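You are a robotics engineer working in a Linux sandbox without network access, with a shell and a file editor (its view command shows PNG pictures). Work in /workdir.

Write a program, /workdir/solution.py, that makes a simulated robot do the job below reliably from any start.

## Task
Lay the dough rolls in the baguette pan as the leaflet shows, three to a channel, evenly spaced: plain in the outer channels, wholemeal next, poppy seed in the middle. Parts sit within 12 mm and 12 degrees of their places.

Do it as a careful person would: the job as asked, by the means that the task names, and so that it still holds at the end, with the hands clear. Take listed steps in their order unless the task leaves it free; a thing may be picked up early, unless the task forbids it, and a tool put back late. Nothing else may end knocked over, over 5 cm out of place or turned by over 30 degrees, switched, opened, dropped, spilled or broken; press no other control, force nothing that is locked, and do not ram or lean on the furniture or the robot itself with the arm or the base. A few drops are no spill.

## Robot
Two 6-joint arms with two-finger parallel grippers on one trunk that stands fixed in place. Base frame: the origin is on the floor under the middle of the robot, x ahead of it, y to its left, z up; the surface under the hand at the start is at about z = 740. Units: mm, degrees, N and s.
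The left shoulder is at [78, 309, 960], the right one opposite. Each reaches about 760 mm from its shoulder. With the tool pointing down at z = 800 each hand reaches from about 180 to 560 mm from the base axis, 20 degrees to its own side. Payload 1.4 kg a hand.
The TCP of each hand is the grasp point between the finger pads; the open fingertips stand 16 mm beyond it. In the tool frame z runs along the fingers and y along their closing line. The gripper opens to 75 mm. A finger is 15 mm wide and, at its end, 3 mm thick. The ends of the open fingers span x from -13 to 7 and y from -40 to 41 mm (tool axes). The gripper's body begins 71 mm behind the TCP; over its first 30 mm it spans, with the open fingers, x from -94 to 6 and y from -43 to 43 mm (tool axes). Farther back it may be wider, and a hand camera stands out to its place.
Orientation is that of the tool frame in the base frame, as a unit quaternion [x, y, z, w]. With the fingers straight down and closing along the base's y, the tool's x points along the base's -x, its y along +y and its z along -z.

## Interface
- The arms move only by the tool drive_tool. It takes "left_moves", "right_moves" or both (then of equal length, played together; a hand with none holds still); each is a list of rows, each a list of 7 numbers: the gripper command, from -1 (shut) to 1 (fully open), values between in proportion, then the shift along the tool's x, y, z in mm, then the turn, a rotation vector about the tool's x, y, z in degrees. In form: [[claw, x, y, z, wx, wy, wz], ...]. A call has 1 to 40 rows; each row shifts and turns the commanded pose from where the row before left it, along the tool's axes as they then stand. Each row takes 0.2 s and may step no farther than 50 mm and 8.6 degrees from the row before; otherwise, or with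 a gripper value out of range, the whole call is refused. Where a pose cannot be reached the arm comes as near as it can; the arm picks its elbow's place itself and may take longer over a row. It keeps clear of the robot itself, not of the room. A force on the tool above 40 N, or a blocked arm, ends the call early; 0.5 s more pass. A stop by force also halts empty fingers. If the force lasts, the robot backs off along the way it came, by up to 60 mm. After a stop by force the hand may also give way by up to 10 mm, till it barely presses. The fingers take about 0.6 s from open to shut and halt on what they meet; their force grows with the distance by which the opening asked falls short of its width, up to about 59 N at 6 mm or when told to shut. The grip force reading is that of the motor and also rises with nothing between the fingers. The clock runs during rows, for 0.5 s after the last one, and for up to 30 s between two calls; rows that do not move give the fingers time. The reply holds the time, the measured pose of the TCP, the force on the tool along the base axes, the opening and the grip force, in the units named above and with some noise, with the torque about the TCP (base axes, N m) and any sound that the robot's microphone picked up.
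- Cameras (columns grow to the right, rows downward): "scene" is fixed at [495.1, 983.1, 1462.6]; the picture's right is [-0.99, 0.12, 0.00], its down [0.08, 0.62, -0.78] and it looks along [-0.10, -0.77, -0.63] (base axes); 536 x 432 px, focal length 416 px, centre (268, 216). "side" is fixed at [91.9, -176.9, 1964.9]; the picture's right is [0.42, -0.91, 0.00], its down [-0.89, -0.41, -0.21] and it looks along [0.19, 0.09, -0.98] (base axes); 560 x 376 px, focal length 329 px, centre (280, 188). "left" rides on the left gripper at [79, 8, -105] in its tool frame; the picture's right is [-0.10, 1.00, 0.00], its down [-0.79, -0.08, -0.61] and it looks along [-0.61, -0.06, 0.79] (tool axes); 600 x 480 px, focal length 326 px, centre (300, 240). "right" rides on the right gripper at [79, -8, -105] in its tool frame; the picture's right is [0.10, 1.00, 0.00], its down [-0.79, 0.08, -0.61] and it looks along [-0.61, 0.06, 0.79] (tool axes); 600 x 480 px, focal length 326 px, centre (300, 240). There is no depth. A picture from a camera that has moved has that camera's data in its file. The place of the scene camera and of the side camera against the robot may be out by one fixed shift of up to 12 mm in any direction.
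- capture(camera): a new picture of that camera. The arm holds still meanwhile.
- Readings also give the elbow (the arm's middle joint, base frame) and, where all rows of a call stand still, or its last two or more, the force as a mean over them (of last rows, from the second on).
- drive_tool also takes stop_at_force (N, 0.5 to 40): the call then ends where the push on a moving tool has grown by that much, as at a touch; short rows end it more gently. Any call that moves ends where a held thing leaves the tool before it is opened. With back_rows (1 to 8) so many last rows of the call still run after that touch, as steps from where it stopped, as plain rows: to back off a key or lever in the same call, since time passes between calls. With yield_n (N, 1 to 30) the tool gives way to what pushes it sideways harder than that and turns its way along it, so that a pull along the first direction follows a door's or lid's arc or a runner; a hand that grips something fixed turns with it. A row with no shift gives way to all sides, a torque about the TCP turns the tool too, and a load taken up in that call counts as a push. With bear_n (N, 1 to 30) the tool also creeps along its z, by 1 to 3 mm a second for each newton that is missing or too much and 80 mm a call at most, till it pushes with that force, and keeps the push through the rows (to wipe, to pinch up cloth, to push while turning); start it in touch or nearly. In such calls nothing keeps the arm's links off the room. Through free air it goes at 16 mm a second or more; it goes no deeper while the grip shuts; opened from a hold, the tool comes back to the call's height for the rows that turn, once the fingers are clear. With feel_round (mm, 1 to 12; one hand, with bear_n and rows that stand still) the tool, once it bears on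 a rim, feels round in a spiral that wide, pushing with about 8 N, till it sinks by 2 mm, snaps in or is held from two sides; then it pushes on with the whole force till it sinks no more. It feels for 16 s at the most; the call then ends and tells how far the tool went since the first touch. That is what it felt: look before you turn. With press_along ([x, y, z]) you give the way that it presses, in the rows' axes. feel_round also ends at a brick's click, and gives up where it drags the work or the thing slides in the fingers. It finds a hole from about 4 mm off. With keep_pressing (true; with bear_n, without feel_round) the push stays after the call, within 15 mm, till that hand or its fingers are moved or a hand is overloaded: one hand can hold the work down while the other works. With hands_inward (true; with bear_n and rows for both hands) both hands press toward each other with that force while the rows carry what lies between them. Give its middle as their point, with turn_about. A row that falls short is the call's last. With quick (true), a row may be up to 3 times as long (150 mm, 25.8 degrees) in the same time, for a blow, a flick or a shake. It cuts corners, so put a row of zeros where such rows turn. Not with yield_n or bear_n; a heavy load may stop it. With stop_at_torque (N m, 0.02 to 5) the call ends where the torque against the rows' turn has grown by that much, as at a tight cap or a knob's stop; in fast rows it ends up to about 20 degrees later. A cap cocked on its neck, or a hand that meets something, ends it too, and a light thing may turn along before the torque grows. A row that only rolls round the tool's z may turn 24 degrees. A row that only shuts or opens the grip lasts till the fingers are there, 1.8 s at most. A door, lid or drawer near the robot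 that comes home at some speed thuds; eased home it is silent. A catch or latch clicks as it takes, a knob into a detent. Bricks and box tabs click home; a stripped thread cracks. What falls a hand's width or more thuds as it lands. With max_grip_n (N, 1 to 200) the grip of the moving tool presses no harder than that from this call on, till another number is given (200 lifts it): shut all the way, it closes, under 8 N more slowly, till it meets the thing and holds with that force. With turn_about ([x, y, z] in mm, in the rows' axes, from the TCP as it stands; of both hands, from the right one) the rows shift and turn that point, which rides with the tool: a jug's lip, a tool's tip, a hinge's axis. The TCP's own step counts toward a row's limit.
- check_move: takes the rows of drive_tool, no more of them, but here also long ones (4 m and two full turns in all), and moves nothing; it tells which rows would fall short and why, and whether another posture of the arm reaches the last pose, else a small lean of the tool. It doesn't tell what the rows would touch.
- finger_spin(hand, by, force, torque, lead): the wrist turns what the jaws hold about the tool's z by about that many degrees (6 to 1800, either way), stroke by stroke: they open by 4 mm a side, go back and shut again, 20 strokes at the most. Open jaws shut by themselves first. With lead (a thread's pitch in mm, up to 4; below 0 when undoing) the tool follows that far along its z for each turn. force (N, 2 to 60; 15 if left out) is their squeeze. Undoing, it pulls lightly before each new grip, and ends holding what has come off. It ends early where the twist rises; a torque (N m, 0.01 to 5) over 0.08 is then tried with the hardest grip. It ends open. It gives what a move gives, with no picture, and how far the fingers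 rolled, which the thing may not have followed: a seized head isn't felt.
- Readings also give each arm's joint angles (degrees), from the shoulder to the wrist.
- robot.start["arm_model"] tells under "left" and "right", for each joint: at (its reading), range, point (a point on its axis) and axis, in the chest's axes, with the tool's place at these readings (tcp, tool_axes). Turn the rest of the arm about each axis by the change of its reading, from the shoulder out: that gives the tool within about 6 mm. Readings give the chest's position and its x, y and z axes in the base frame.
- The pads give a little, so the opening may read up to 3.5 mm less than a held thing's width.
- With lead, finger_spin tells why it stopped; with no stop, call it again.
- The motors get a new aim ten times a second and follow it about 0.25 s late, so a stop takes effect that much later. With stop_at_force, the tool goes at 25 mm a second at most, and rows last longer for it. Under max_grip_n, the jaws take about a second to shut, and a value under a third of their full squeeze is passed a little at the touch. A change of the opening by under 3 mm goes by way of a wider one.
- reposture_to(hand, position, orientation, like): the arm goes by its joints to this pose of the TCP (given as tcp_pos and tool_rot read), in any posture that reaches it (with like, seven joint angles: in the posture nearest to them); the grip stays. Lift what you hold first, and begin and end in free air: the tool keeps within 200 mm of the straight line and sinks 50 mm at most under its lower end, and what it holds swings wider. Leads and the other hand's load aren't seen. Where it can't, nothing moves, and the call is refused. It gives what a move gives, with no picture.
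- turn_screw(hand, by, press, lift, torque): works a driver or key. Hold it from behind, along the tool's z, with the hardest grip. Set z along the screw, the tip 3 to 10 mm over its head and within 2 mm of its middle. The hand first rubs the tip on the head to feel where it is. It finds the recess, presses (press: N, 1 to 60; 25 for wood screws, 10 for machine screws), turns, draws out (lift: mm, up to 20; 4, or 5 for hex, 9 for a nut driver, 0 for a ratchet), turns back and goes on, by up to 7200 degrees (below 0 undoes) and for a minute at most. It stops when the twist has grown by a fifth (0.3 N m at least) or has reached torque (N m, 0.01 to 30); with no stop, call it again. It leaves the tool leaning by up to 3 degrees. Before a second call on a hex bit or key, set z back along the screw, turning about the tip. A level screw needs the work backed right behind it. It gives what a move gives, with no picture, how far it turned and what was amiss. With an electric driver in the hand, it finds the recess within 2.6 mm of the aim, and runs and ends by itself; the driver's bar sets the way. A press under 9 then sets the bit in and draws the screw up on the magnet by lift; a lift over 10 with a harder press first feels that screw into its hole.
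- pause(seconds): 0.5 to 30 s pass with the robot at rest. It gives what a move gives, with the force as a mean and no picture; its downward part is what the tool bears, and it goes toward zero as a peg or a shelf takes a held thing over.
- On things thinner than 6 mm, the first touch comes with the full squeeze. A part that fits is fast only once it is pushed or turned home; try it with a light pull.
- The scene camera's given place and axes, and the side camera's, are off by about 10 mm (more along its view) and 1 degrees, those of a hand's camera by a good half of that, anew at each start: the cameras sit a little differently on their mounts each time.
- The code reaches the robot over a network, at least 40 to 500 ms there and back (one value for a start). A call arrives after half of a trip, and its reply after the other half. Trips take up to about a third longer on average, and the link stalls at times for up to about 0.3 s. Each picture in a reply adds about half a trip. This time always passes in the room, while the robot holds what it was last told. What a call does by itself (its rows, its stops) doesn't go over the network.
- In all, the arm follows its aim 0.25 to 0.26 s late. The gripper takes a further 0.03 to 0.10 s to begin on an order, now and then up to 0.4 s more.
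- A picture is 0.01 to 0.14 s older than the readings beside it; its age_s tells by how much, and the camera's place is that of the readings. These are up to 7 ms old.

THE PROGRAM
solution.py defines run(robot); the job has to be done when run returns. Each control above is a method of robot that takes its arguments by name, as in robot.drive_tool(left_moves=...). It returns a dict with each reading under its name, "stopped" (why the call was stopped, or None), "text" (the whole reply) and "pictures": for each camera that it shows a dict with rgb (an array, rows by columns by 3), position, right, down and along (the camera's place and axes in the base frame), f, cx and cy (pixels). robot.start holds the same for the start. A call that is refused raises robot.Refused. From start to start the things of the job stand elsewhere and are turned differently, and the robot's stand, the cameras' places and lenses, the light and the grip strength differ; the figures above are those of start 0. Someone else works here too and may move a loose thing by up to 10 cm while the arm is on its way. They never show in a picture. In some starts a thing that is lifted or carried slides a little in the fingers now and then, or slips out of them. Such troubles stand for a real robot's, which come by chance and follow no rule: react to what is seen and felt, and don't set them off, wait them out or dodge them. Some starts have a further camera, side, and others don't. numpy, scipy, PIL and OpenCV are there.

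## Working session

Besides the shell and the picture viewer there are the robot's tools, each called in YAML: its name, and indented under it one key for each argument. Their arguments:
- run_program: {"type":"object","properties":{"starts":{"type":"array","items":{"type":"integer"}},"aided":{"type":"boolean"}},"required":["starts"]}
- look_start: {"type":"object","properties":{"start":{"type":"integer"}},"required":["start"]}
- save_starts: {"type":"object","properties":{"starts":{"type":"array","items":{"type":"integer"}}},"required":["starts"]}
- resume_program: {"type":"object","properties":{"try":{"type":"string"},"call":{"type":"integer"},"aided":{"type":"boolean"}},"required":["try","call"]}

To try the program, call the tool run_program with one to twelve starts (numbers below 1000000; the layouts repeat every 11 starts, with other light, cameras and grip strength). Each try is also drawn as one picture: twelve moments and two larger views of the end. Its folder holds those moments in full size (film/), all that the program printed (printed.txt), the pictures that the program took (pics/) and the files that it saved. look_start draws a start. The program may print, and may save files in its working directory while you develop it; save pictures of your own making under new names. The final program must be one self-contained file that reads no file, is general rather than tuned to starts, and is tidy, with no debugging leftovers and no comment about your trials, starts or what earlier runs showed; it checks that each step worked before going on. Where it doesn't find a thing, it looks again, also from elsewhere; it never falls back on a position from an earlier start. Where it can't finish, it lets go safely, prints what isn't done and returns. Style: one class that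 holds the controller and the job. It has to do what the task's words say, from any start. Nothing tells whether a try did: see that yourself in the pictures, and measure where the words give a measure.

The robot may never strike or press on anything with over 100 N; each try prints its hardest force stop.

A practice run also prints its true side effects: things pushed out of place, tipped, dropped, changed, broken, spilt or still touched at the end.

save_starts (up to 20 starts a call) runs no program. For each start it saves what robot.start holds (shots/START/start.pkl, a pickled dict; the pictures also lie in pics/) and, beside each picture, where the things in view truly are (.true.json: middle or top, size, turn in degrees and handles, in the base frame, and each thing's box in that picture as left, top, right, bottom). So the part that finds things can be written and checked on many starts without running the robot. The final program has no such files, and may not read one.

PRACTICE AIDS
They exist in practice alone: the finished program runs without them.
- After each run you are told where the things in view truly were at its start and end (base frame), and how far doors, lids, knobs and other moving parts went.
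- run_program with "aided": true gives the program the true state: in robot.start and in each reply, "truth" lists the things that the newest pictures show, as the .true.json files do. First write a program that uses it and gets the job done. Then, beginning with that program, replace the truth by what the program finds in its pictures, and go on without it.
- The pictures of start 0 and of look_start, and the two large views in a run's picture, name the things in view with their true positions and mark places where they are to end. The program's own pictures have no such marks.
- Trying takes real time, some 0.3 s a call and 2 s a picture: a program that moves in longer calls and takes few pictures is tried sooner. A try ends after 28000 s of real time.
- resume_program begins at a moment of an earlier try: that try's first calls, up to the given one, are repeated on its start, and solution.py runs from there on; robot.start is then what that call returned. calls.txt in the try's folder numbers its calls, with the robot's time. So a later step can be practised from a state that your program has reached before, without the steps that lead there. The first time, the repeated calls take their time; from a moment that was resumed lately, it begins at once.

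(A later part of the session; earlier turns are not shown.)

run_program:
  starts: [0]

```text
start 0: the program ran to its end; ended at 10 s after 13 calls; force stops 0; side effects: none; picture: runs/003_start0/film.png
truly, at the start (base frame, mm): five channel baguette pan middle [380.0, -5.0, 757.0], turned -90.0 degrees; plain dough roll middle [238.0, 413.0, 767.0], turned -86.0 degrees; poppy seed dough roll middle [296.0, 414.0, 767.0], turned -88.0 degrees; wholemeal dough roll middle [354.0, 422.0, 767.0], turned -86.0 degrees; plain dough roll middle [413.0, 427.0, 767.0], turned -86.0 degrees; wholemeal dough roll middle [727.0, 319.0, 756.0], turned 67.0 degrees; wholemeal dough roll middle [494.0, 397.0, 767.0], turned 72.0 degrees; plain dough roll middle [588.0, 433.0, 767.0], turned -88.0 degrees; poppy seed dough roll middle [664.0, 514.0, 767.0], turned -65.0 degrees; wholemeal dough roll middle [220.0, -440.0, 767.0], turned 84.0 degrees; plain dough roll middle [284.0, -427.0, 767.0], turned -92.0 degrees; plain dough roll middle [343.0, -427.0, 767.0], turned -95.0 degrees; poppy seed dough roll middle [401.0, -435.0, 767.0], turned -96.0 degrees; wholemeal dough roll middle [460.0, -433.0, 767.0], turned -94.0 degrees; plain dough roll middle [518.0, -442.0, 767.0], turned -92.0 degrees; wholemeal dough roll middle [654.0, -407.0, 767.0], turned -51.0 degrees
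truly, at the end (base frame, mm): five channel baguette pan middle [380.0, -5.0, 757.0], turned -90.0 degrees; plain dough roll middle [238.0, 413.0, 767.0], turned -86.0 degrees; poppy seed dough roll middle [296.0, 414.0, 767.0], turned -88.0 degrees; wholemeal dough roll middle [354.0, 422.0, 767.0], turned -86.0 degrees; plain dough roll middle [413.0, 427.0, 767.0], turned -86.0 degrees; wholemeal dough roll middle [727.0, 319.0, 756.0], turned 67.0 degrees; wholemeal dough roll middle [494.0, 397.0, 767.0], turned 72.0 degrees; plain dough roll middle [588.0, 433.0, 767.0], turned -88.0 degrees; poppy seed dough roll middle [664.0, 514.0, 767.0], turned -65.0 degrees; wholemeal dough roll middle [220.0, -440.0, 767.0], turned 84.0 degrees; plain dough roll middle [284.0, -427.0, 767.0], turned -92.0 degrees; plain dough roll middle [343.0, -427.0, 767.0], turned -95.0 degrees; poppy seed dough roll middle [401.0, -435.0, 767.0], turned -96.0 degrees; wholemeal dough roll middle [460.0, -433.0, 767.0], turned -94.0 degrees; plain dough roll middle [518.0, -442.0, 767.0], turned -92.0 degrees; wholemeal dough roll middle [654.0, -407.0, 767.0], turned -51.0 degrees
ash__', '__init__', '__init_subclass__', '__le__', '__lt__', '__module__', '__ne__', '__new__', '__reduce__', '__reduce_ex__', '__repr__', '__setattr__', '__sizeof__', '__static_attributes__', '__str__', '__subclasshook__', '__weakref__', '_answer', '_n', 'start']
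time: 0.9
left_tcp_pos: [284.2, 428.9, 961.4]
left_tool_rot: [-0.006, 1.0, 0.002, -0.014]
left_force: [0.0, 0.7, -0.2]
left_mean force: [0.1, -0.21, -0.23]
left_torque: [-0.01, 0.03, 0.0]
left_finger_gap: 75.0
left_gripper_force: 0.1
left_joint angles: [-25.3, 7.1, 0.0, 101.6, 72.7, 90.8, -24.5]
left_elbow: [107.1, 324.1, 1223.6]
right_tcp_pos: [330.4, -215.8, 963.2]
right_tool_rot: [-0.004, 1.0, 0.007, 0.001]
right_force: [0.1, -0.1, -0.6]
right_mean force: [-0.03, -0.09, 0.41]
right_torque: [-0.01, 0.04, -0.03]
right_finger_gap: 75.2
right_gripper_force: 0.1
right_joint angles: [14.7, 11.4, 0.0, 95.8, 72.4, 89.3, 14.3]
right_elbow: [130.1, -278.7, 1219.0]
right joints allow a turn about the tool's z of: [100.0, -140.0]
chest position: [-0.0, -0.0, 960.1]
chest axes: [[1.0, 0.0, 0.0], [0.0, 1.0, 0.0], [0.0, 0.0, 1.0]] [] ['stopped', 'text', 'time', 'left_tcp_pos', 'left_tool_rot', 'left_force', 'left_mean force', 'left_torque', 'left_finger_gap', 'left_gripper_force', 'left_joint angles', 'left_elbow', 'right_tcp_pos', 'right_tool_rot', 'right_force', 'right_mean force', 'right_torque', 'right_finger_gap', 'right_gripper_force', 'right_joint angles', 'right_elbow', "right joints allow a turn about the tool's z of", 'chest position', 'chest axes', 'pictures'] 0.44194912910461426
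every row is in reach
[ 480.  -20. 1050.] [466.9, -24.9, 1045.1] [-0.012, 0.916, 0.004, 0.401] 3.2 [] 1.0206546783447266
['stopped', 'text', 'taken', 'pictures'] 0.588998556137085
every row is in reach
[ 560.  -90. 1000.] [555.5, -95.5, 1010.2] [0.015, 0.906, -0.006, 0.423] 5.1 [] 0.9492721557617188
['stopped', 'text', 'taken', 'pictures'] 0.8301413059234619
every row is in reach
[ 590. -130.  930.] [587.2, -130.2, 942.3] [0.008, 0.923, -0.003, 0.386] 7.2 [] 0.9306840896606445
['stopped', 'text', 'taken', 'pictures'] 0.5623550415039062
right hand would fall short: row 5, 6 (row 5: the arm is stretched; short by 7.0 mm and 0.0 degrees; no clear posture reaches the last pose from here; it does with the tool turned by [7.0, -11.0, 8.0] degrees about the base axes)
[ 570.   80. 1000.] [573.4, 42.6, 996.2] [-0.006, 0.906, 0.017, 0.423] 9.8 [] 0.8052873611450195
['stopped', 'text', 'taken', 'pictures'] 0.5350744724273682
taken
```

```bash
cd /workdir; ls runs/003_start0/pics; python3 -c "
import cv2,numpy as np,glob
fs=sorted(glob.glob('runs/003_start0/pics/0*_right.png'))[1:]
ims=[cv2.imread(f)[::-1,::-1] for f in fs]
cv2.imwrite('v/a.png',np.vstack([np.hstack(ims[:2]),np.hstack(ims[2:4])]))
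"
```

```text
000_left.json
000_left.png
000_right.json
000_right.png
000_scene.json
000_scene.png
000_side.json
000_side.png
004_right.json
004_right.png
008_right.json
008_right.png
011_right.json
011_right.png
014_right.json
014_right.png
```

View /workdir/v/a.png

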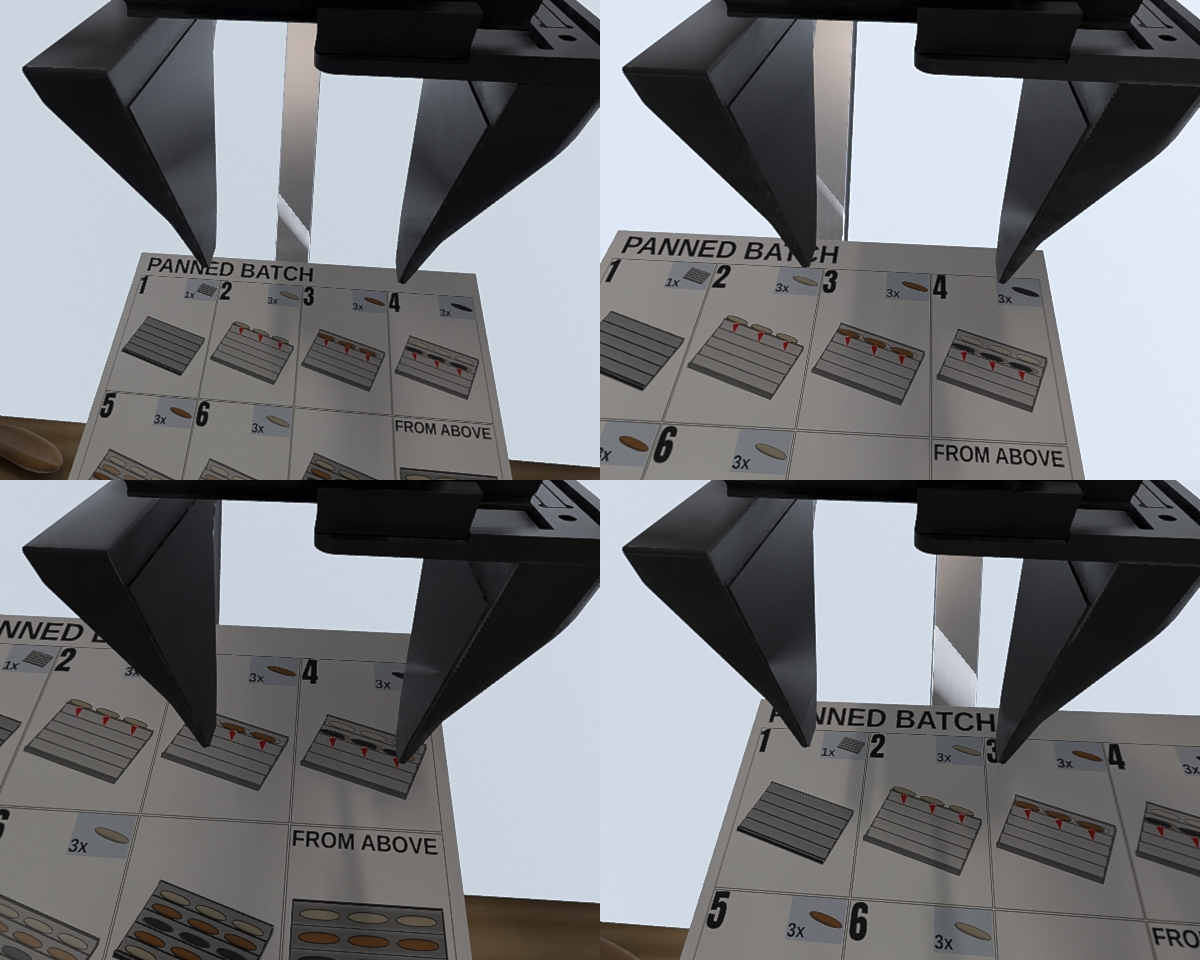

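```bash
cd /workdir; cat > solution.py <<'EOF'
import numpy as np, time, pickle
from scipy.spatial.transform import Rotation as Rot
def rows(p0,R0,p1,R1,claw=1,step=40,astep=8):
    rv=Rot.from_matrix(R0.T@R1).as_rotvec()
    n=int(max(1,np.ceil(np.linalg.norm(p1-p0)/step),np.ceil(np.degrees(np.linalg.norm(rv))/astep)))
    out=[];R=R0
    for i in range(n):
        out.append([claw,*(R.T@((p1-p0)/n)),*np.degrees(rv/n)])
        R=R@Rot.from_rotvec(rv/n).as_matrix()
    return [[float(v) for v in r] for r in out]
def run(robot):
    s=robot.start
    p=np.array(s['right_tcp_pos']);R=Rot.from_quat(s['right_tool_rot']).as_matrix()
    D=np.diag([-1.,1,-1])
    def show(tag,r):
        Rm=Rot.from_quat(r['right_tool_rot']).as_matrix()
        print(tag,r['time'],np.round(np.array(r['right_tcp_pos'])-p1,1),np.round(np.degrees(Rot.from_matrix(Rm@R1.T).as_rotvec()),1),r['right_joint angles'],r['right_force'],r['stopped'])
    for tgt,pitch in [((560,-140,900),15),((600,-140,870),20),((620,-140,860),30),((640,-140,860),35),((500,-140,900),0),((400,-140,900),0),((400,-240,900),0),((400,-240,850),0),((400,-240,900),0),((405,-240,900),0),((410,-240,900),0),((415,-240,900),0),((420,-240,900),0),((415,-240,900),0),((410,-240,900),0),((405,-240,900),0),((400,-240,900),0)]:
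        p1=np.array(tgt,float);R1=Rot.from_euler('y',-pitch,degrees=True).as_matrix()@D
        rw=rows(p,R,p1,R1)
        print(tgt,pitch)
        show(' move',robot.drive_tool(right_moves=rw))
        show(' pause',robot.pause(seconds=1))
        show(' zero',robot.drive_tool(right_moves=[[1,0,0,0,0,0,0]]))
        if pitch: r=robot.capture(camera='right')
        p,R=p1,R1
EOF
```

```text
(no output)
```

run_program:
  starts: [0]

```text
start 0: the program ran to its end; ended at 67 s after 55 calls; force stops 0; side effects: none; picture: runs/004_start0/film.png
truly, at the start (base frame, mm): five channel baguette pan middle [380.0, -5.0, 757.0], turned -90.0 degrees; plain dough roll middle [238.0, 413.0, 767.0], turned -86.0 degrees; poppy seed dough roll middle [296.0, 414.0, 767.0], turned -88.0 degrees; wholemeal dough roll middle [354.0, 422.0, 767.0], turned -86.0 degrees; plain dough roll middle [413.0, 427.0, 767.0], turned -86.0 degrees; wholemeal dough roll middle [727.0, 319.0, 756.0], turned 67.0 degrees; wholemeal dough roll middle [494.0, 397.0, 767.0], turned 72.0 degrees; plain dough roll middle [588.0, 433.0, 767.0], turned -88.0 degrees; poppy seed dough roll middle [664.0, 514.0, 767.0], turned -65.0 degrees; wholemeal dough roll middle [220.0, -440.0, 767.0], turned 84.0 degrees; plain dough roll middle [284.0, -427.0, 767.0], turned -92.0 degrees; plain dough roll middle [343.0, -427.0, 767.0], turned -95.0 degrees; poppy seed dough roll middle [401.0, -435.0, 767.0], turned -96.0 degrees; wholemeal dough roll middle [460.0, -433.0, 767.0], turned -94.0 degrees; plain dough roll middle [518.0, -442.0, 767.0], turned -92.0 degrees; wholemeal dough roll middle [654.0, -407.0, 767.0], turned -51.0 degrees
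truly, at the end (base frame, mm): five channel baguette pan middle [380.0, -5.0, 757.0], turned -90.0 degrees; plain dough roll middle [238.0, 413.0, 767.0], turned -86.0 degrees; poppy seed dough roll middle [296.0, 414.0, 767.0], turned -88.0 degrees; wholemeal dough roll middle [354.0, 422.0, 767.0], turned -86.0 degrees; plain dough roll middle [413.0, 427.0, 767.0], turned -86.0 degrees; wholemeal dough roll middle [727.0, 319.0, 756.0], turned 67.0 degrees; wholemeal dough roll middle [494.0, 397.0, 767.0], turned 72.0 degrees; plain dough roll middle [588.0, 433.0, 767.0], turned -88.0 degrees; poppy seed dough roll middle [664.0, 514.0, 767.0], turned -65.0 degrees; wholemeal dough roll middle [220.0, -440.0, 767.0], turned 84.0 degrees; plain dough roll middle [284.0, -427.0, 767.0], turned -92.0 degrees; plain dough roll middle [343.0, -427.0, 767.0], turned -95.0 degrees; poppy seed dough roll middle [401.0, -435.0, 767.0], turned -96.0 degrees; wholemeal dough roll middle [460.0, -433.0, 767.0], turned -94.0 degrees; plain dough roll middle [518.0, -442.0, 767.0], turned -92.0 degrees; wholemeal dough roll middle [654.0, -407.0, 767.0], turned -51.0 degrees
] [8.8, 24.3, 0.0, 92.2, 62.4, 90.7, 9.4] [-1.0, -0.2, -2.2] None
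(410, -240, 900) 0
 move 42.1 [-12.5  -2.8   9.4] [-0.3 -2.3 -0.6] [8.7, 24.4, 0.0, 90.6, 62.8, 90.7, 9.3] [-3.8, -0.3, -0.8] None
 pause 43.8 [-12.8  -2.9   9.6] [-0.3 -2.2 -0.6] [8.7, 24.4, 0.0, 90.6, 62.9, 90.7, 9.3] [-4.0, 0.1, -1.0] None
 zero 44.8 [-12.7  -2.9   9.6] [-0.3 -2.2 -0.6] [8.7, 24.4, 0.0, 90.6, 62.9, 90.6, 9.3] [-3.8, -0.5, 0.1] None
(415, -240, 900) 0
 move 45.9 [-11.8  -2.5  12. ] [-0.2 -2.7 -0.5] [8.7, 25.0, 0.0, 89.0, 63.3, 90.6, 9.1] [-5.0, -0.3, -1.9] None
 pause 47.6 [-12.1  -2.6  11.8] [-0.2 -2.6 -0.5] [8.7, 25.1, 0.0, 89.0, 63.4, 90.6, 9.1] [-4.6, 0.0, -1.2] None
 zero 48.6 [-12.   -2.6  11.9] [-0.2 -2.6 -0.5] [8.7, 25.1, 0.0, 89.0, 63.4, 90.6, 9.1] [-4.7, -0.8, -1.4] None
(420, -240, 900) 0
 move 49.5 [-12.9  -2.1  11.9] [-0.2 -2.6 -0.3] [8.6, 26.0, 0.0, 87.6, 63.8, 90.6, 9.0] [-5.0, 0.3, -2.3] None
 pause 51.3 [-13.3  -2.3  12. ] [-0.2 -2.5 -0.5] [8.6, 26.1, 0.0, 87.5, 64.0, 90.6, 9.0] [-4.4, -0.2, -1.0] None
 zero 52.2 [-13.2  -2.3  12.1] [-0.2 -2.5 -0.5] [8.6, 26.1, 0.0, 87.5, 64.0, 90.6, 9.0] [-5.3, 0.4, -2.1] None
(415, -240, 900) 0
 move 53.2 [-8.  -2.3 12.2] [-0.2 -2.6 -0.5] [8.6, 26.0, 0.0, 87.5, 63.9, 90.6, 9.0] [0.9, -0.1, 0.6] None
 pause 54.9 [-8.1 -2.3 12.2] [-0.2 -2.6 -0.5] [8.6, 26.0, 0.0, 87.6, 63.9, 90.6, 9.0] [0.6, 0.5, 1.0] None
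 zero 55.8 [-8.1 -2.3 12.1] [-0.2 -2.6 -0.5] [8.6, 26.0, 0.0, 87.6, 63.9, 90.6, 9.0] [0.1, 0.4, 0.0] None
(410, -240, 900) 0
 move 56.7 [-8.4 -3.3  8.4] [-0.5 -1.6 -0.5] [8.6, 26.0, 0.0, 88.7, 63.9, 90.6, 9.0] [3.3, 1.2, 0.0] None
 pause 58.5 [-9.1 -3.1  8.1] [-0.3 -1.5 -0.5] [8.6, 25.9, 0.0, 88.8, 63.9, 90.6, 9.0] [4.3, 0.2, 0.1] None
 zero 59.4 [-9.2 -3.1  8.1] [-0.3 -1.5 -0.5] [8.6, 25.9, 0.0, 88.8, 63.9, 90.6, 9.0] [3.0, 0.7, 0.7] None
(405, -240, 900) 0
 move 60.3 [-11.4  -4.4   3. ] [-0.6 -0.1 -0.5] [8.6, 25.9, 0.0, 90.3, 63.8, 90.6, 9.0] [5.2, 0.3, 0.3] None
 pause 62.0 [-11.8  -4.5   3.4] [-0.6 -0.2 -0.5] [8.6, 25.7, 0.0, 90.4, 63.8, 90.6, 9.0] [4.9, 1.3, 0.3] None
 zero 63.0 [-11.8  -4.5   3.4] [-0.6 -0.2 -0.5] [8.6, 25.7, 0.0, 90.4, 63.8, 90.6, 9.0] [5.1, 1.4, 0.2] None
(400, -240, 900) 0
 move 64.0 [-12.   -4.6   4.3] [-0.6  0.  -0.3] [8.7, 24.8, 0.0, 91.7, 63.7, 90.6, 9.0] [5.8, 0.7, 0.0] None
 pause 65.7 [-12.   -4.7   5. ] [-0.6 -0.1 -0.3] [8.7, 24.6, 0.0, 91.7, 63.7, 90.6, 9.0] [5.4, 1.0, 0.2] None
 zero 66.6 [-12.1  -4.7   5. ] [-0.6 -0.1 -0.3] [8.7, 24.6, 0.0, 91.7, 63.7, 90.6, 9.0] [5.7, 0.9, 0.4] None
```

View /workdir/runs/003_start0/film.png

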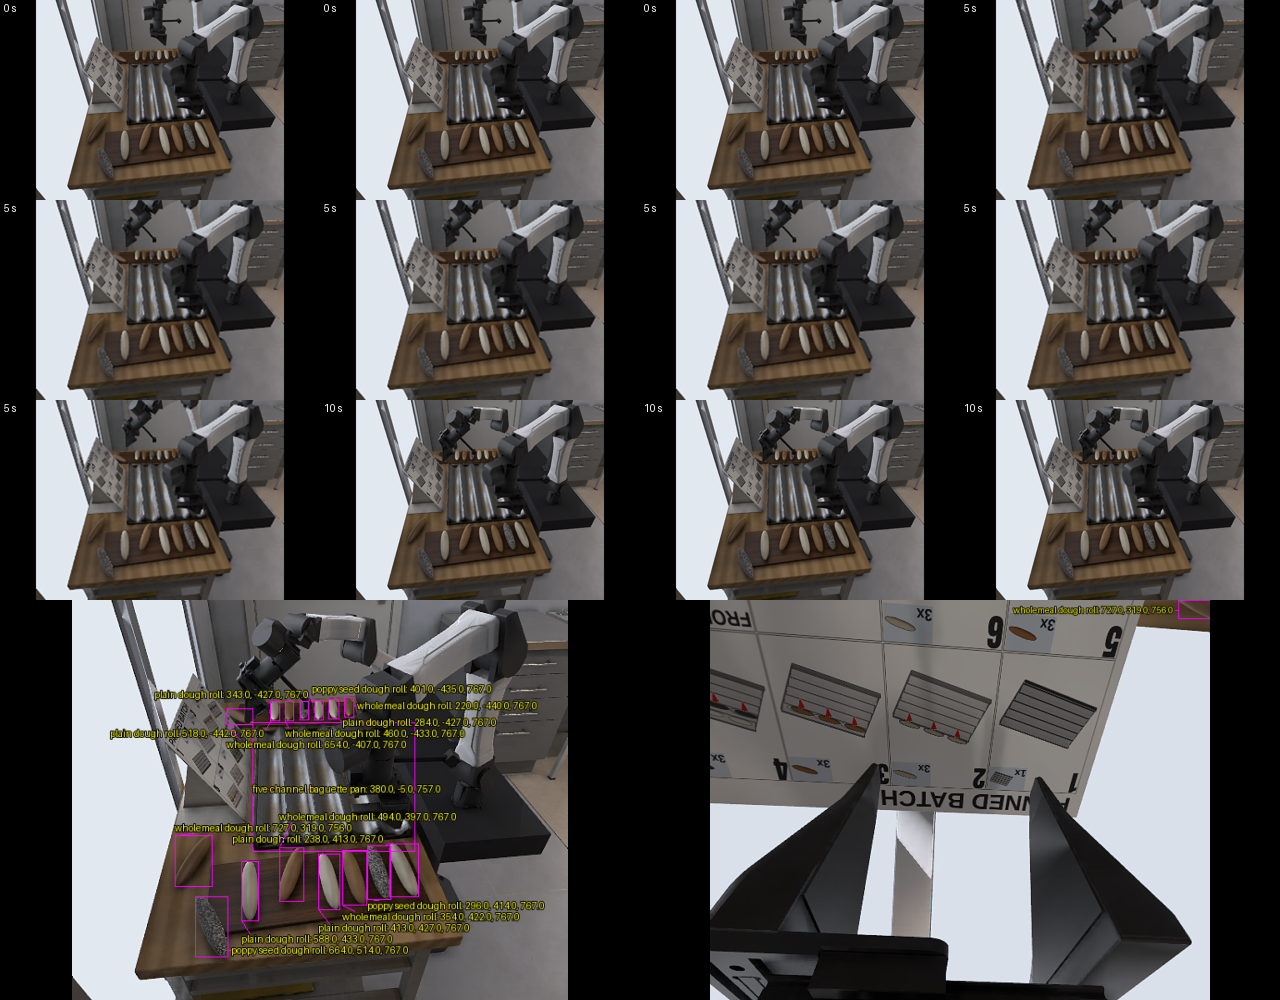

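```bash
cd /workdir; grep -v -e pause -e zero runs/004_start0/printed.txt | head -24; python3 -c "
import cv2,numpy as np,glob
fs=sorted(glob.glob('runs/004_start0/pics/0*_right.png'))[1:]
print(fs)
ims=[cv2.imread(f)[::-1,::-1] for f in fs]
cv2.imwrite('v/a.png',np.vstack([np.hstack(ims[:2]),np.hstack(ims[2:4])]))
"
```

```text
(560, -140, 900) 15
 move 2.1 [ 8.7 -0.9  7.6] [ 1.8 -2.9  0.5] [17.1, 66.5, 0.0, 17.8, 78.0, 93.5, 16.3] [-1.8, -1.1, -1.0] None
(600, -140, 870) 20
 move 6.3 [-32.1  -3.8  21.4] [0.7 3.6 0.2] [17.0, 69.3, 0.0, 15.6, 79.1, 94.1, 16.3] [-2.7, -0.5, 0.7] None
(620, -140, 860) 30
 move 10.5 [-36.7  -6.4  -5. ] [ 0.1  6.2 -0.4] [17.2, 56.1, 0.0, 50.8, 50.3, 96.9, 16.3] [7.5, 0.7, 0.6] None
(640, -140, 860) 35
 move 14.4 [-33.3  -3.1   0.4] [ 0.6  5.3 -0.3] [17.2, 56.0, 0.0, 51.5, 43.9, 98.1, 15.6] [8.3, 2.5, -0.4] None
(500, -140, 900) 0
 move 19.2 [-1.1 -6.1 22.4] [ 0.3 -5.   0.5] [18.1, 57.4, 0.0, 31.8, 86.0, 91.2, 17.6] [1.1, -0.1, 1.8] None
(400, -140, 900) 0
 move 23.2 [-16.4  -9.6   9.6] [-1.3  0.7  0.8] [22.7, 30.2, 0.0, 82.4, 68.5, 90.9, 22.0] [4.0, 1.8, 1.2] None
(400, -240, 900) 0
 move 27.2 [-13.5  -2.2   4.2] [-0.8  0.3 -1.7] [9.0, 24.7, 0.0, 91.7, 64.0, 90.7, 10.7] [5.3, 0.3, 0.0] None
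(400, -240, 850) 0
 move 31.0 [-12.   -3.9  19.8] [-0.5 -1.6 -0.7] [8.8, 25.4, 0.0, 98.6, 54.4, 90.7, 9.5] [0.3, -0.2, 1.2] None
(400, -240, 900) 0
 move 34.8 [-10.2  -3.3  -3.7] [-0.5 -1.1 -0.6] [8.9, 24.4, 0.0, 93.8, 60.7, 90.7, 9.5] [0.3, -0.1, -1.0] None
(405, -240, 900) 0
 move 38.5 [-14.1  -3.3   3.4] [-0.5 -1.1 -0.6] [8.8, 24.3, 0.0, 92.3, 62.3, 90.7, 9.5] [-1.5, -0.3, -1.5] None
(410, -240, 900) 0
 move 42.1 [-12.5  -2.8   9.4] [-0.3 -2.3 -0.6] [8.7, 24.4, 0.0, 90.6, 62.8, 90.7, 9.3] [-3.8, -0.3, -0.8] None
(415, -240, 900) 0
 move 45.9 [-11.8  -2.5  12. ] [-0.2 -2.7 -0.5] [8.7, 25.0, 0.0, 89.0, 63.3, 90.6, 9.1] [-5.0, -0.3, -1.9] None
['runs/004_start0/pics/004_right.png', 'runs/004_start0/pics/009_right.png', 'runs/004_start0/pics/014_right.png', 'runs/004_start0/pics/019_right.png']
```

View /workdir/v/a.png

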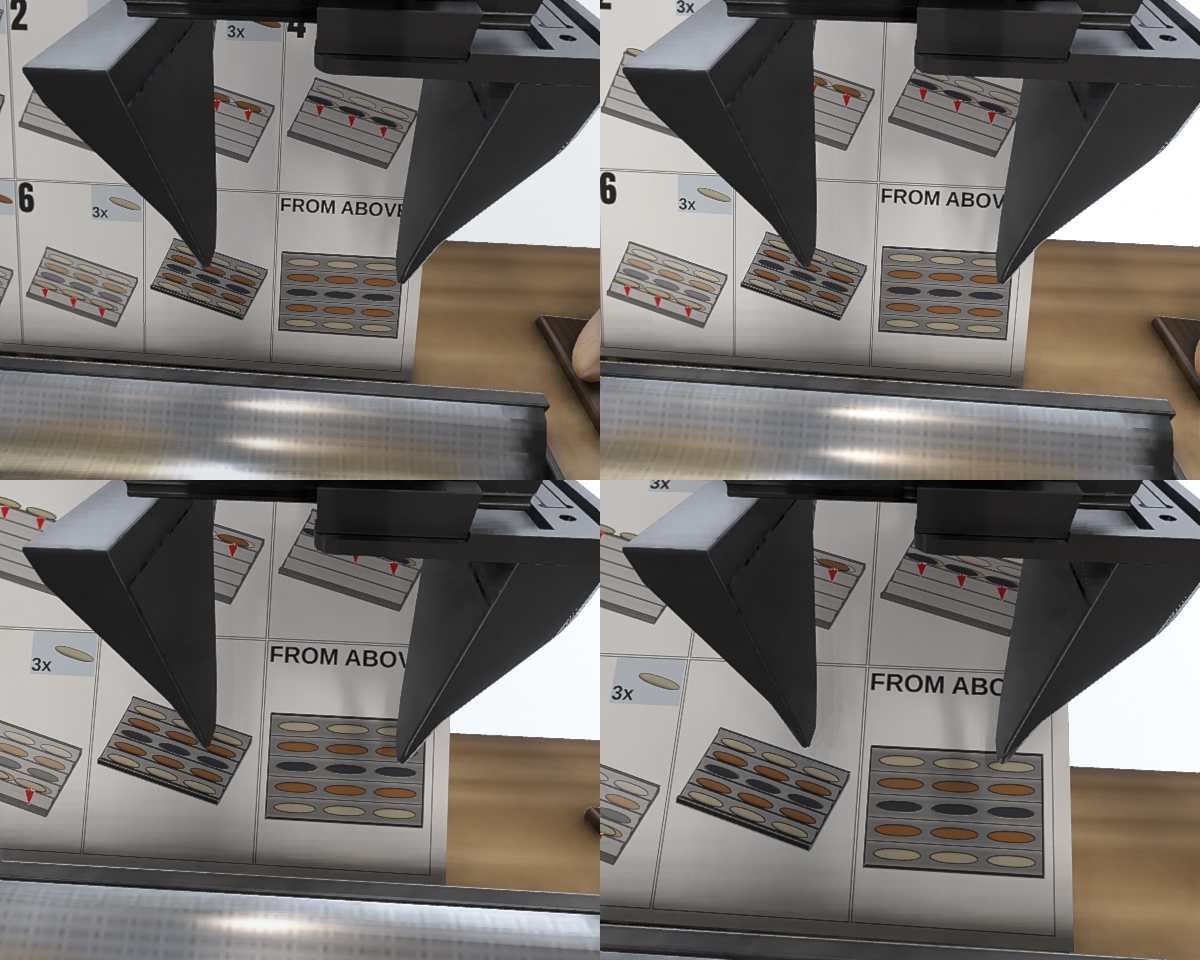

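```bash
cd /workdir; cat > t_leaf.py <<'EOF'
import cv2,numpy as np
im=cv2.imread('runs/004_start0/pics/019_right.png')[::-1,::-1].copy()
g=cv2.cvtColor(im,cv2.COLOR_BGR2GRAY).astype(np.float32)
c=np.array([[871-600,745.5-480],[1043-600,753-480],[1044.5-600,878-480],[863-600,868-480]],np.float32)
from scipy.ndimage import map_coordinates as mc
L=[]
for i in range(4):
    a,b=c[i],c[(i+1)%4]; d=(b-a)/np.linalg.norm(b-a); n=np.array([d[1],-d[0]]); pts=[]
    for t in np.linspace(.08,.92,40):
        if i==0 and t>.65: continue
        s=np.arange(-4,4.01,.05); P=a+(b-a)*t+s[:,None]*n; v=mc(g,[P[:,1],P[:,0]],order=3)
        k=np.argmax(np.gradient(v)); pts.append(P[k])
    vx,vy,x,y=cv2.fitLine(np.float32(pts),cv2.DIST_HUBER,0,.01,.01).ravel(); L.append(np.cross([x,y,1],[x+vx,y+vy,1]))
C=np.float32([(lambda v:v[:2]/v[2])(np.cross(L[i-1],L[i])) for i in range(4)]);print(C)
H=cv2.getPerspectiveTransform(C,np.float32([[0,0],[602,0],[602,410],[0,410]])+30)
w=cv2.warpPerspective(im,H,(662,470),flags=cv2.INTER_CUBIC);cv2.imwrite('v/a.png',w)
r=w.astype(int); m=((r[...,2]-r[...,0])>35).astype(np.uint8)
n,l,st,ce=cv2.connectedComponentsWithStats(m)
for s,e in zip(st[1:],ce[1:]):
    if s[4]>500: print(s,e-[331,235])
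EOF
python3 t_leaf.py
```

```text
[[270.2626  264.6031 ]
 [442.6719  273.3168 ]
 [443.92615 398.23123]
 [262.23727 386.82568]]
[  68  142  152   33 3951] [-187.61579347  -76.77018476]
[ 448  142  151   33 4039] [192.2961129  -76.65189403]
[ 259  144  149   30 3636] [  2.22827283 -76.73542354]
[  68  299  152   32 3911] [-187.32881616   79.22347226]
[ 258  299  151   32 3883] [ 2.11202678 79.29796549]
[ 448  298  152   33 4030] [192.86327543  79.14764268]
```

View /workdir/v/a.png

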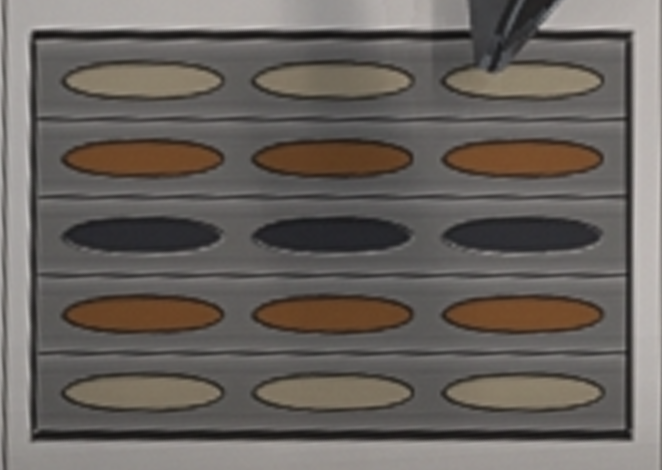

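```bash
cd /workdir; cat > t_kin.py <<'EOF'
import pickle,numpy as np
from scipy.spatial.transform import Rotation as Rot
np.set_printoptions(precision=2,suppress=True,linewidth=150)
for s in [0,1,4,9,10]:
    d=pickle.load(open(f'shots/{s}/start.pkl','rb'))
    for h in ['left','right']:
        m=d['arm_model'][h]; P=np.array(m['point']);A=np.array(m['axis']);q=np.array(m['at']);t=np.array(m['tcp']);T=np.array(m['tool_axes']).T
        z=np.array([0,0,0,0,0,90,0.])
        for j in [6,5,4,3,1,0]:
            R=Rot.from_rotvec(A[j]/np.linalg.norm(A[j])*np.radians(z[j]-q[j])).as_matrix()
            t=R@(t-P[j])+P[j];T=R@T
            for k in range(j+1,7): P[k]=R@(P[k]-P[j])+P[j];A[k]=R@A[k]
        print(s,h,P[[1,3,4,5,6]].ravel(),t)
        if s==0: print(A.ravel(),T.ravel(),m['range'])
EOF
python3 t_kin.py
```

```text
0 left [ 80.   299.96   0.    79.98 299.93 263.99  19.94 299.93 509.03 -19.58 300.02 583.01  19.95 299.98 618.36] [ 63.95 299.94 749.32]
[ 0.  0. -1. -0.  1.  0.  0.  0.  0. -0.  1.  0. -0.  1.  0. -1. -0. -0.  0.  0. -1.] [ 1.  0. -0. -0.  1. -0.  0. -0.  1.] [[-148.0, 173.0], [-88.0, 118.0], [0.0, 0.0], [2.0, 175.0], [-88.0, 88.0], [2.0, 178.0], [-118.0, 118.0]]
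0 right [  79.96 -299.96    0.     80.   -299.93  264.04   20.02 -299.97  508.99  -19.48 -299.99  583.     20.   -300.03  618.29] [  63.99 -300.    749.3 ]
[ 0.  0.  1. -0.  1.  0.  0.  0.  0. -0.  1. -0. -0.  1. -0.  1.  0. -0.  0.  0.  1.] [ 1. -0.  0.  0.  1.  0. -0. -0.  1.] [[-148.0, 173.0], [-88.0, 118.0], [0.0, 0.0], [2.0, 175.0], [-88.0, 88.0], [2.0, 178.0], [-118.0, 118.0]]
1 left [ 80.02 300.02  -0.    80.05 299.97 263.97  20.   299.99 508.89 -19.46 300.01 582.89  20.04 299.99 618.19] [ 64.02 300.05 749.17]
1 right [  80.06 -299.97    0.     79.96 -299.95  264.01   19.97 -299.98  509.03  -19.6  -300.    583.05   19.94 -300.02  618.33] [  63.94 -300.05  749.37]
4 left [ 79.96 299.98   0.    79.95 299.97 264.04  19.92 299.99 509.09 -19.6  299.98 583.18  19.96 300.   618.4 ] [ 63.92 300.01 749.43]
4 right [  80.   -300.01    0.     80.   -300.04  263.97   19.9  -299.94  508.93  -19.62 -299.97  582.94   19.81 -300.01  618.23] [  63.82 -299.99  749.27]
9 left [ 79.99 299.93   0.    79.98 300.01 263.98  19.98 299.94 508.97 -19.53 299.98 582.97  19.96 299.98 618.29] [ 64.01 300.   749.28]
9 right [  79.99 -300.      0.     79.98 -299.94  263.97   19.99 -299.94  509.04  -19.53 -299.99  583.02   20.05 -299.98  618.34] [  64.07 -300.    749.31]
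10 left [ 80.01 299.99  -0.    80.01 299.94 264.02  20.05 300.02 509.05 -19.44 300.07 583.03  20.02 300.02 618.36] [ 64.1  300.05 749.38]
10 right [  80.02 -300.01    0.     79.99 -300.02  263.95   19.95 -300.01  508.91  -19.6  -300.04  582.85   19.92 -299.97  618.21] [  63.9  -299.96  749.22]
```

```bash
cd /workdir; mkdir -p src; cat > src/kin.py <<'EOF'
import numpy as np
from scipy.spatial.transform import Rotation

SIDES = {"left": 1.0, "right": -1.0}
SHOULDER = np.array([60.0, 300.0, 960.0])
LOW = np.radians([-140.0, -80.0, 24.0, -85.0, -80.0, -113.0])
HIGH = np.radians([140.0, 112.0, 170.0, 85.0, 80.0, 113.0])
UPPER, FORE, FORE_BEND = 264.0, np.hypot(245.0, 60.0), np.arctan2(60.0, 245.0)
WRIST, TOOL = 74.0, np.array([44.0, 0.0, 166.3])


def turn(vector):
    return Rotation.from_rotvec(vector).as_matrix()


def turn_of(matrix):
    return Rotation.from_matrix(matrix).as_rotvec()


def about(axis, angle):
    c, s = np.cos(angle), np.sin(angle)
    i, j = (axis + 1) % 3, (axis + 2) % 3
    m = np.eye(3)
    m[i, i], m[i, j], m[j, i], m[j, j] = c, -s, s, c
    return m


def forward(hand, q):
    swing = about(2, q[0])
    upper, fore, wrist = (swing @ about(1, a) for a in np.cumsum(q[1:4]))
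    rot = wrist @ about(0, q[4]) @ about(2, q[5])
    pos = (SHOULDER * [1, SIDES[hand], 1] + swing[:, 0] * 20.0 + upper[:, 2] * UPPER
           + fore @ [-60.0, 0.0, 245.0] + wrist[:, 2] * WRIST + rot @ TOOL)
    return pos, rot


def inverse(hand, pos, rot):
    w = pos - rot @ TOOL - SHOULDER * [1, SIDES[hand], 1]
    swing = np.arctan2(w[1], w[0])
    m = about(2, -swing) @ rot
    pitch = np.arctan2(m[0, 2], m[2, 2]) % (2 * np.pi)
    out = np.hypot(w[0], w[1]) - 20.0 - WRIST * np.sin(pitch)
    up = w[2] - WRIST * np.cos(pitch)
    cosine = (out ** 2 + up ** 2 - UPPER ** 2 - FORE ** 2) / (2 * UPPER * FORE)
    if abs(cosine) >= 1:
        return None
    bend = np.arccos(cosine)
    lift = np.arctan2(out, up) - np.arctan2(FORE * np.sin(bend), UPPER + FORE * cosine)
    elbow = bend + FORE_BEND
    q = np.array([swing, lift, elbow, pitch - lift - elbow, -np.arcsin(np.clip(m[1, 2], -1, 1)),
                  np.arctan2(m[1, 0], m[1, 1])])
    return q if np.all(q > LOW) and np.all(q < HIGH) else None


def joints_of(hand, reply):
    a, s = reply[hand + "_joint angles"], -SIDES[hand]
    return np.radians([s * a[0], a[1], a[3], a[4], s * (a[5] - 90.0), s * a[6]])


def pose_of(hand, reply):
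    return np.array(reply[hand + "_tcp_pos"], float), Rotation.from_quat(reply[hand + "_tool_rot"]).as_matrix()


def attitude(yaw, pitch=0.0, lean=0.0):
    return about(2, yaw) @ np.diag([-1.0, 1.0, -1.0]) @ about(0, lean) @ about(1, pitch)
EOF
cat > src/log.py <<'EOF'

import pickle as _pickle, time as _time
class Logged:
    def __init__(self, robot):
        self._r = robot; self.Refused = robot.Refused; self.start = robot.start; self.log = [('start', {}, robot.start)]
    def __getattr__(self, name):
        def call(**kw):
            r = getattr(self._r, name)(**kw); self.log.append((name, kw, r)); return r
        return call
    def note(self, **kw): self.log.append(('note', kw, {}))
    def save(self): _pickle.dump(self.log, open('log.pkl', 'wb'))
EOF
cat > exp1.py <<'EOF'

class Arm:
    def __init__(s, robot):
        s.r=robot; s.cmd={h:joints_of(h,robot.start) for h in SIDES}; s.last=robot.start
    def rows(s,h,q,claw):
        q0=s.cmd[h]; n=1
        while True:
            P=[forward(h,q0+(q-q0)*i/n) for i in range(n+1)]
            rows=[[claw,*(a[1].T@(b[0]-a[0])),*np.degrees(turn_of(a[1].T@b[1]))] for a,b in zip(P,P[1:])]
            R=np.array(rows)
            if np.linalg.norm(R[:,1:4],axis=1).max()<45 and np.linalg.norm(R[:,4:],axis=1).max()<8.4: return R.tolist()
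            n+=1
    def go(s,h,q,claw=1,**kw):
        rows=s.rows(h,q,claw)
        for i in range(0,len(rows),40):
            s.last=s.r.drive_tool(**{h+'_moves':rows[i:i+40]},**kw)
        s.cmd[h]=q; s.r.note(hand=h,cmd=q)
        print(h,s.last['time'],np.round(np.degrees(q)),np.round(np.degrees(q-joints_of(h,s.last)),1),s.last['stopped'])
        return s.last
def run(robot):
    robot=Logged(robot); A=Arm(robot); rng=np.random.default_rng(1)
    try:
      for h,sg in SIDES.items():
        T=[t for t in robot.start['truth'] if 'roll' in t['name'] and t['centre'][1]*sg>0]
        by=np.mean([t['centre'][1] for t in T if t['centre'][0]<600])
        for x,z,yaw in [(250,950,0),(400,1000,0),(500,950,0),(450,950,90),(450,850,90),(350,850,90),(350,810,90),(250,850,90),(250,950,90),(300,950,-60),(450,950,-90),(450,850,-90),(550,850,-90),(550,950,0),(600,930,0),(650,900,0)]:
            for lean in range(0,50,5):
                p=np.array([x,by,z]); az=np.arctan2(by-300*sg,x-60)
                R=turn(np.radians(lean)*np.array([np.sin(az),-np.cos(az),0]))@attitude(np.radians(yaw*sg))
                q=inverse(h,p,R)
                if q is not None: break
            if q is None: print('no',x,z,yaw); continue
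            A.go(h,q); robot.capture(camera=h)
        for x,y,z,yaw in [(400,250,950,0),(300,150,1000,0),(350,100,1000,-90),(450,190,950,-90),(450,190,830,-90),(300,190,830,-90),(400,250,900,90),(400,0,900,-90),(300,0,830,-90),(300,300,1000,0)]:
            for lean in range(0,50,5):
                p=np.array([x,y*sg,z]); az=np.arctan2((y-300)*sg,x-60)
                R=turn(np.radians(lean)*np.array([np.sin(az),-np.cos(az),0]))@attitude(np.radians(yaw*sg))
                q=inverse(h,p,R)
                if q is not None: break
            if q is None: print('no',x,z,yaw); continue
            A.go(h,q); robot.capture(camera=h)
        A.go(h,np.radians([sg*60,0,90,80,0,0]))
      robot.capture(camera='scene');robot.capture(camera='side')
    finally: robot.save()
EOF
cat src/kin.py src/log.py exp1.py > solution.py; python3 -c "
import sys; sys.path.insert(0,'src')
from kin import *
import pickle
for s in range(4):
    d=pickle.load(open(f'shots/{s}/start.pkl','rb'))
    for h in SIDES:
        q=joints_of(h,d);p,R=forward(h,q);p2,R2=pose_of(h,d);print(np.round(p-p2,2),np.round(np.degrees(turn_of(R.T@R2)),2),np.abs(inverse(h,p,R)-q).max())
"
```

```text
[ 0.3  -0.03  0.29] [-0.05  0.09  0.1 ] 4.440892098500626e-16
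[ 0.17 -0.01  0.01] [0.09 0.1  0.06] 4.440892098500626e-16
[-0.11 -0.39 -0.28] [-0.06 -0.06 -0.  ] 8.881784197001252e-16
[-0.04  0.15 -0.33] [0.04 0.01 0.01] 4.440892098500626e-16
[-0.18 -0.1   0.23] [ 0.09 -0.02 -0.1 ] 8.881784197001252e-16
[-0.19  0.08 -0.39] [ 0.02 -0.1  -0.02] 6.661338147750939e-16
[-0.03  0.06 -0.3 ] [0.05 0.04 0.08] 4.440892098500626e-16
[ 0.07 -0.02  0.3 ] [ 0.07  0.07 -0.06] 4.440892098500626e-16
```

run_program:
  starts: [7]
  aided: true

```text
start 7: the program ran to its end; ended at 142 s after 104 calls; force stops 0; side effects: none; picture: runs/005_start7/film.png
truly, at the start (base frame, mm): five channel baguette pan middle [380.0, 95.0, 757.0], turned -90.0 degrees; plain dough roll middle [235.0, 545.0, 767.0], turned -86.0 degrees; poppy seed dough roll middle [294.0, 546.0, 767.0], turned -89.0 degrees; wholemeal dough roll middle [352.0, 553.0, 767.0], turned -86.0 degrees; plain dough roll middle [411.0, 558.0, 767.0], turned -86.0 degrees; wholemeal dough roll middle [469.0, 552.0, 767.0], turned -88.0 degrees; wholemeal dough roll middle [528.0, 560.0, 767.0], turned -89.0 degrees; plain dough roll middle [586.0, 562.0, 767.0], turned -88.0 degrees; poppy seed dough roll middle [699.0, 538.0, 756.0], turned 86.0 degrees; wholemeal dough roll middle [229.0, -367.0, 767.0], turned -87.0 degrees; plain dough roll middle [288.0, -362.0, 767.0], turned -86.0 degrees; plain dough roll middle [346.0, -355.0, 767.0], turned -89.0 degrees; poppy seed dough roll middle [405.0, -357.0, 767.0], turned -90.0 degrees; wholemeal dough roll middle [463.0, -350.0, 767.0], turned -88.0 degrees; plain dough roll middle [747.0, -332.0, 752.0], turned -95.0 degrees; wholemeal dough roll middle [590.0, -317.0, 767.0], turned 105.0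 degrees
truly, at the end (base frame, mm): five channel baguette pan middle [380.0, 95.0, 757.0], turned -90.0 degrees; plain dough roll middle [235.0, 545.0, 767.0], turned -86.0 degrees; poppy seed dough roll middle [294.0, 546.0, 767.0], turned -89.0 degrees; wholemeal dough roll middle [352.0, 553.0, 767.0], turned -86.0 degrees; plain dough roll middle [411.0, 558.0, 767.0], turned -86.0 degrees; wholemeal dough roll middle [469.0, 552.0, 767.0], turned -88.0 degrees; wholemeal dough roll middle [528.0, 560.0, 767.0], turned -89.0 degrees; plain dough roll middle [586.0, 562.0, 767.0], turned -88.0 degrees; poppy seed dough roll middle [699.0, 538.0, 756.0], turned 86.0 degrees; wholemeal dough roll middle [229.0, -367.0, 767.0], turned -87.0 degrees; plain dough roll middle [288.0, -362.0, 767.0], turned -86.0 degrees; plain dough roll middle [346.0, -355.0, 767.0], turned -89.0 degrees; poppy seed dough roll middle [405.0, -357.0, 767.0], turned -90.0 degrees; wholemeal dough roll middle [463.0, -350.0, 767.0], turned -88.0 degrees; plain dough roll middle [747.0, -332.0, 752.0], turned -95.0 degrees; wholemeal dough roll middle [590.0, -317.0, 767.0], turned 105.0 degrees
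103.  60.  -0. -91.] [ 0.3  0.8 -0.9  0.9  0.3 -2.3] None
left 60.0 [-45.  54.  45.  82.  -0.  45.] [ -9.7   9.1 -14.    5.4  -0.1  31.1] None
left 61.6 [-55.  39.  87.  54.  -0.  35.] [-19.5  -5.6  28.4 -22.2  -0.1  20.9] None
left 64.6 [ 0.  3. 97. 80. -0.  0.] [ 5.7 -0.6  9.2 -7.1  0.3 16.3] None
left 67.0 [60.  0. 90. 80.  0.  0.] [34.5  6.9 -3.6 -7.3  1.  16.9] None
right 69.5 [-12.  -7. 118.  69.  -0. -12.] [-0.9 -1.   1.7 -2.  -0.3 -2.4] None
right 71.7 [-8. 22. 74. 80.  0. -8.] [ 0.1  1.2 -1.5  2.1 -0.2  0.5] None
right 73.7 [-6. 41. 54. 75.  0. -6.] [ 0.4  1.  -1.4 -0.9 -0.1  0.5] None
right 77.2 [-14.  29.  74.  76.  -0.  76.] [-0.4 -2.   1.2  0.5 -0.3  2.5] None
right 79.2 [-14.  34.  91.  55.  -0.  76.] [-0.3  0.9  0.7 -2.5 -0.3  0.9] None
right 81.2 [-18.  15. 119.  46.  -0.  72.] [-0.5 -1.2  0.9 -2.1 -0.4 -0.7] None
right 82.8 [-18.  20. 123.  37.  -0.  72.] [-0.4  0.8  0.5 -2.1 -0.4 -0.4] None
right 84.8 [-27.  -5. 140.  44.  -0.  63.] [-0.6 -0.6  1.3  0.6 -0.5 -1.5] None
right 86.7 [-27. -13. 123.  70.  -0.  63.] [-0.6 -0.3 -1.   2.7 -0.5 -0.7] None
right 91.7 [ -3.  -2. 113.  69.  -0. -63.] [ 0.5  0.9 -1.3 -0.6 -0.2 -2.4] None
right 93.9 [ -1.  27.  79.  75.  -0. -91.] [ 0.6  1.5 -1.6  1.5 -0.1 -2.4] None
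right 95.9 [ -1.  31.  95.  54.  -0. -91.] [ 0.5  1.1  0.6 -2.7 -0.2 -0.7] None
right 97.9 [ -1.  56.  52.  72.  -0. -91.] [ 0.5  1.  -0.5  2.4 -0.1 -0.5] None
right 101.5 [-5. 54. 32. 79.  0. -5.] [-0.4 -1.1 -2.3  1.5 -0.1  2.3] None
right 103.3 [-5. 54. 38. 63.  0. -5.] [ 0.  -0.8  0.5 -2.5 -0.   0.8] None
right 105.2 [-5. 56. 45. 44.  0. -5.] [ 0.2  0.8  2.1 -2.8  0.   0.9] None
right 108.0 [ 7. 26. 80. 75. -0.  7.] [ 0.4 -1.2  1.4  0.9  0.1  0.9] None
right 110.2 [28. 11. 88. 81. -0. 28.] [ 0.2 -0.7  0.6  1.   0.5  1.7] None
right 113.8 [ 40.  19.  77.  79.   0. -50.] [ 0.4  1.2 -1.4 -0.8  0.7 -2.3] None
right 116.0 [ 22.  34.  67.  79.  -0. -68.] [-0.3  1.2 -1.7 -0.4 -0.1 -2. ] None
right 118.0 [ 22.  39.  87.  54.  -0. -68.] [-0.3  0.9  0.9 -2.6 -0.1 -1. ] None
right 120.2 [ 33.  13. 126.  41.  -0. -57.] [ 0.2 -1.6  0.9 -1.8  0.1  0.7] None
right 126.0 [  1.  17. 103.  60.  -0.  91.] [-0.4  1.4 -1.8  1.5 -0.4  2.3] None
right 131.8 [ 45.  54.  45.  82.  -0. -45.] [ 0.3  1.9 -2.   1.4  0.4 -2. ] None
right 133.7 [ 55.  39.  87.  54.  -0. -35.] [ 0.2 -2.1  1.8 -3.6  0.5  1.3] None
right 137.3 [ 0.  3. 97. 80. -0.  0.] [-0.2 -1.   0.9  1.3 -0.5  1.3] None
right 140.3 [-60.   0.  90.  80.   0.   0.] [-0.3 -0.9 -1.3  1.  -0.8  0. ] None
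```

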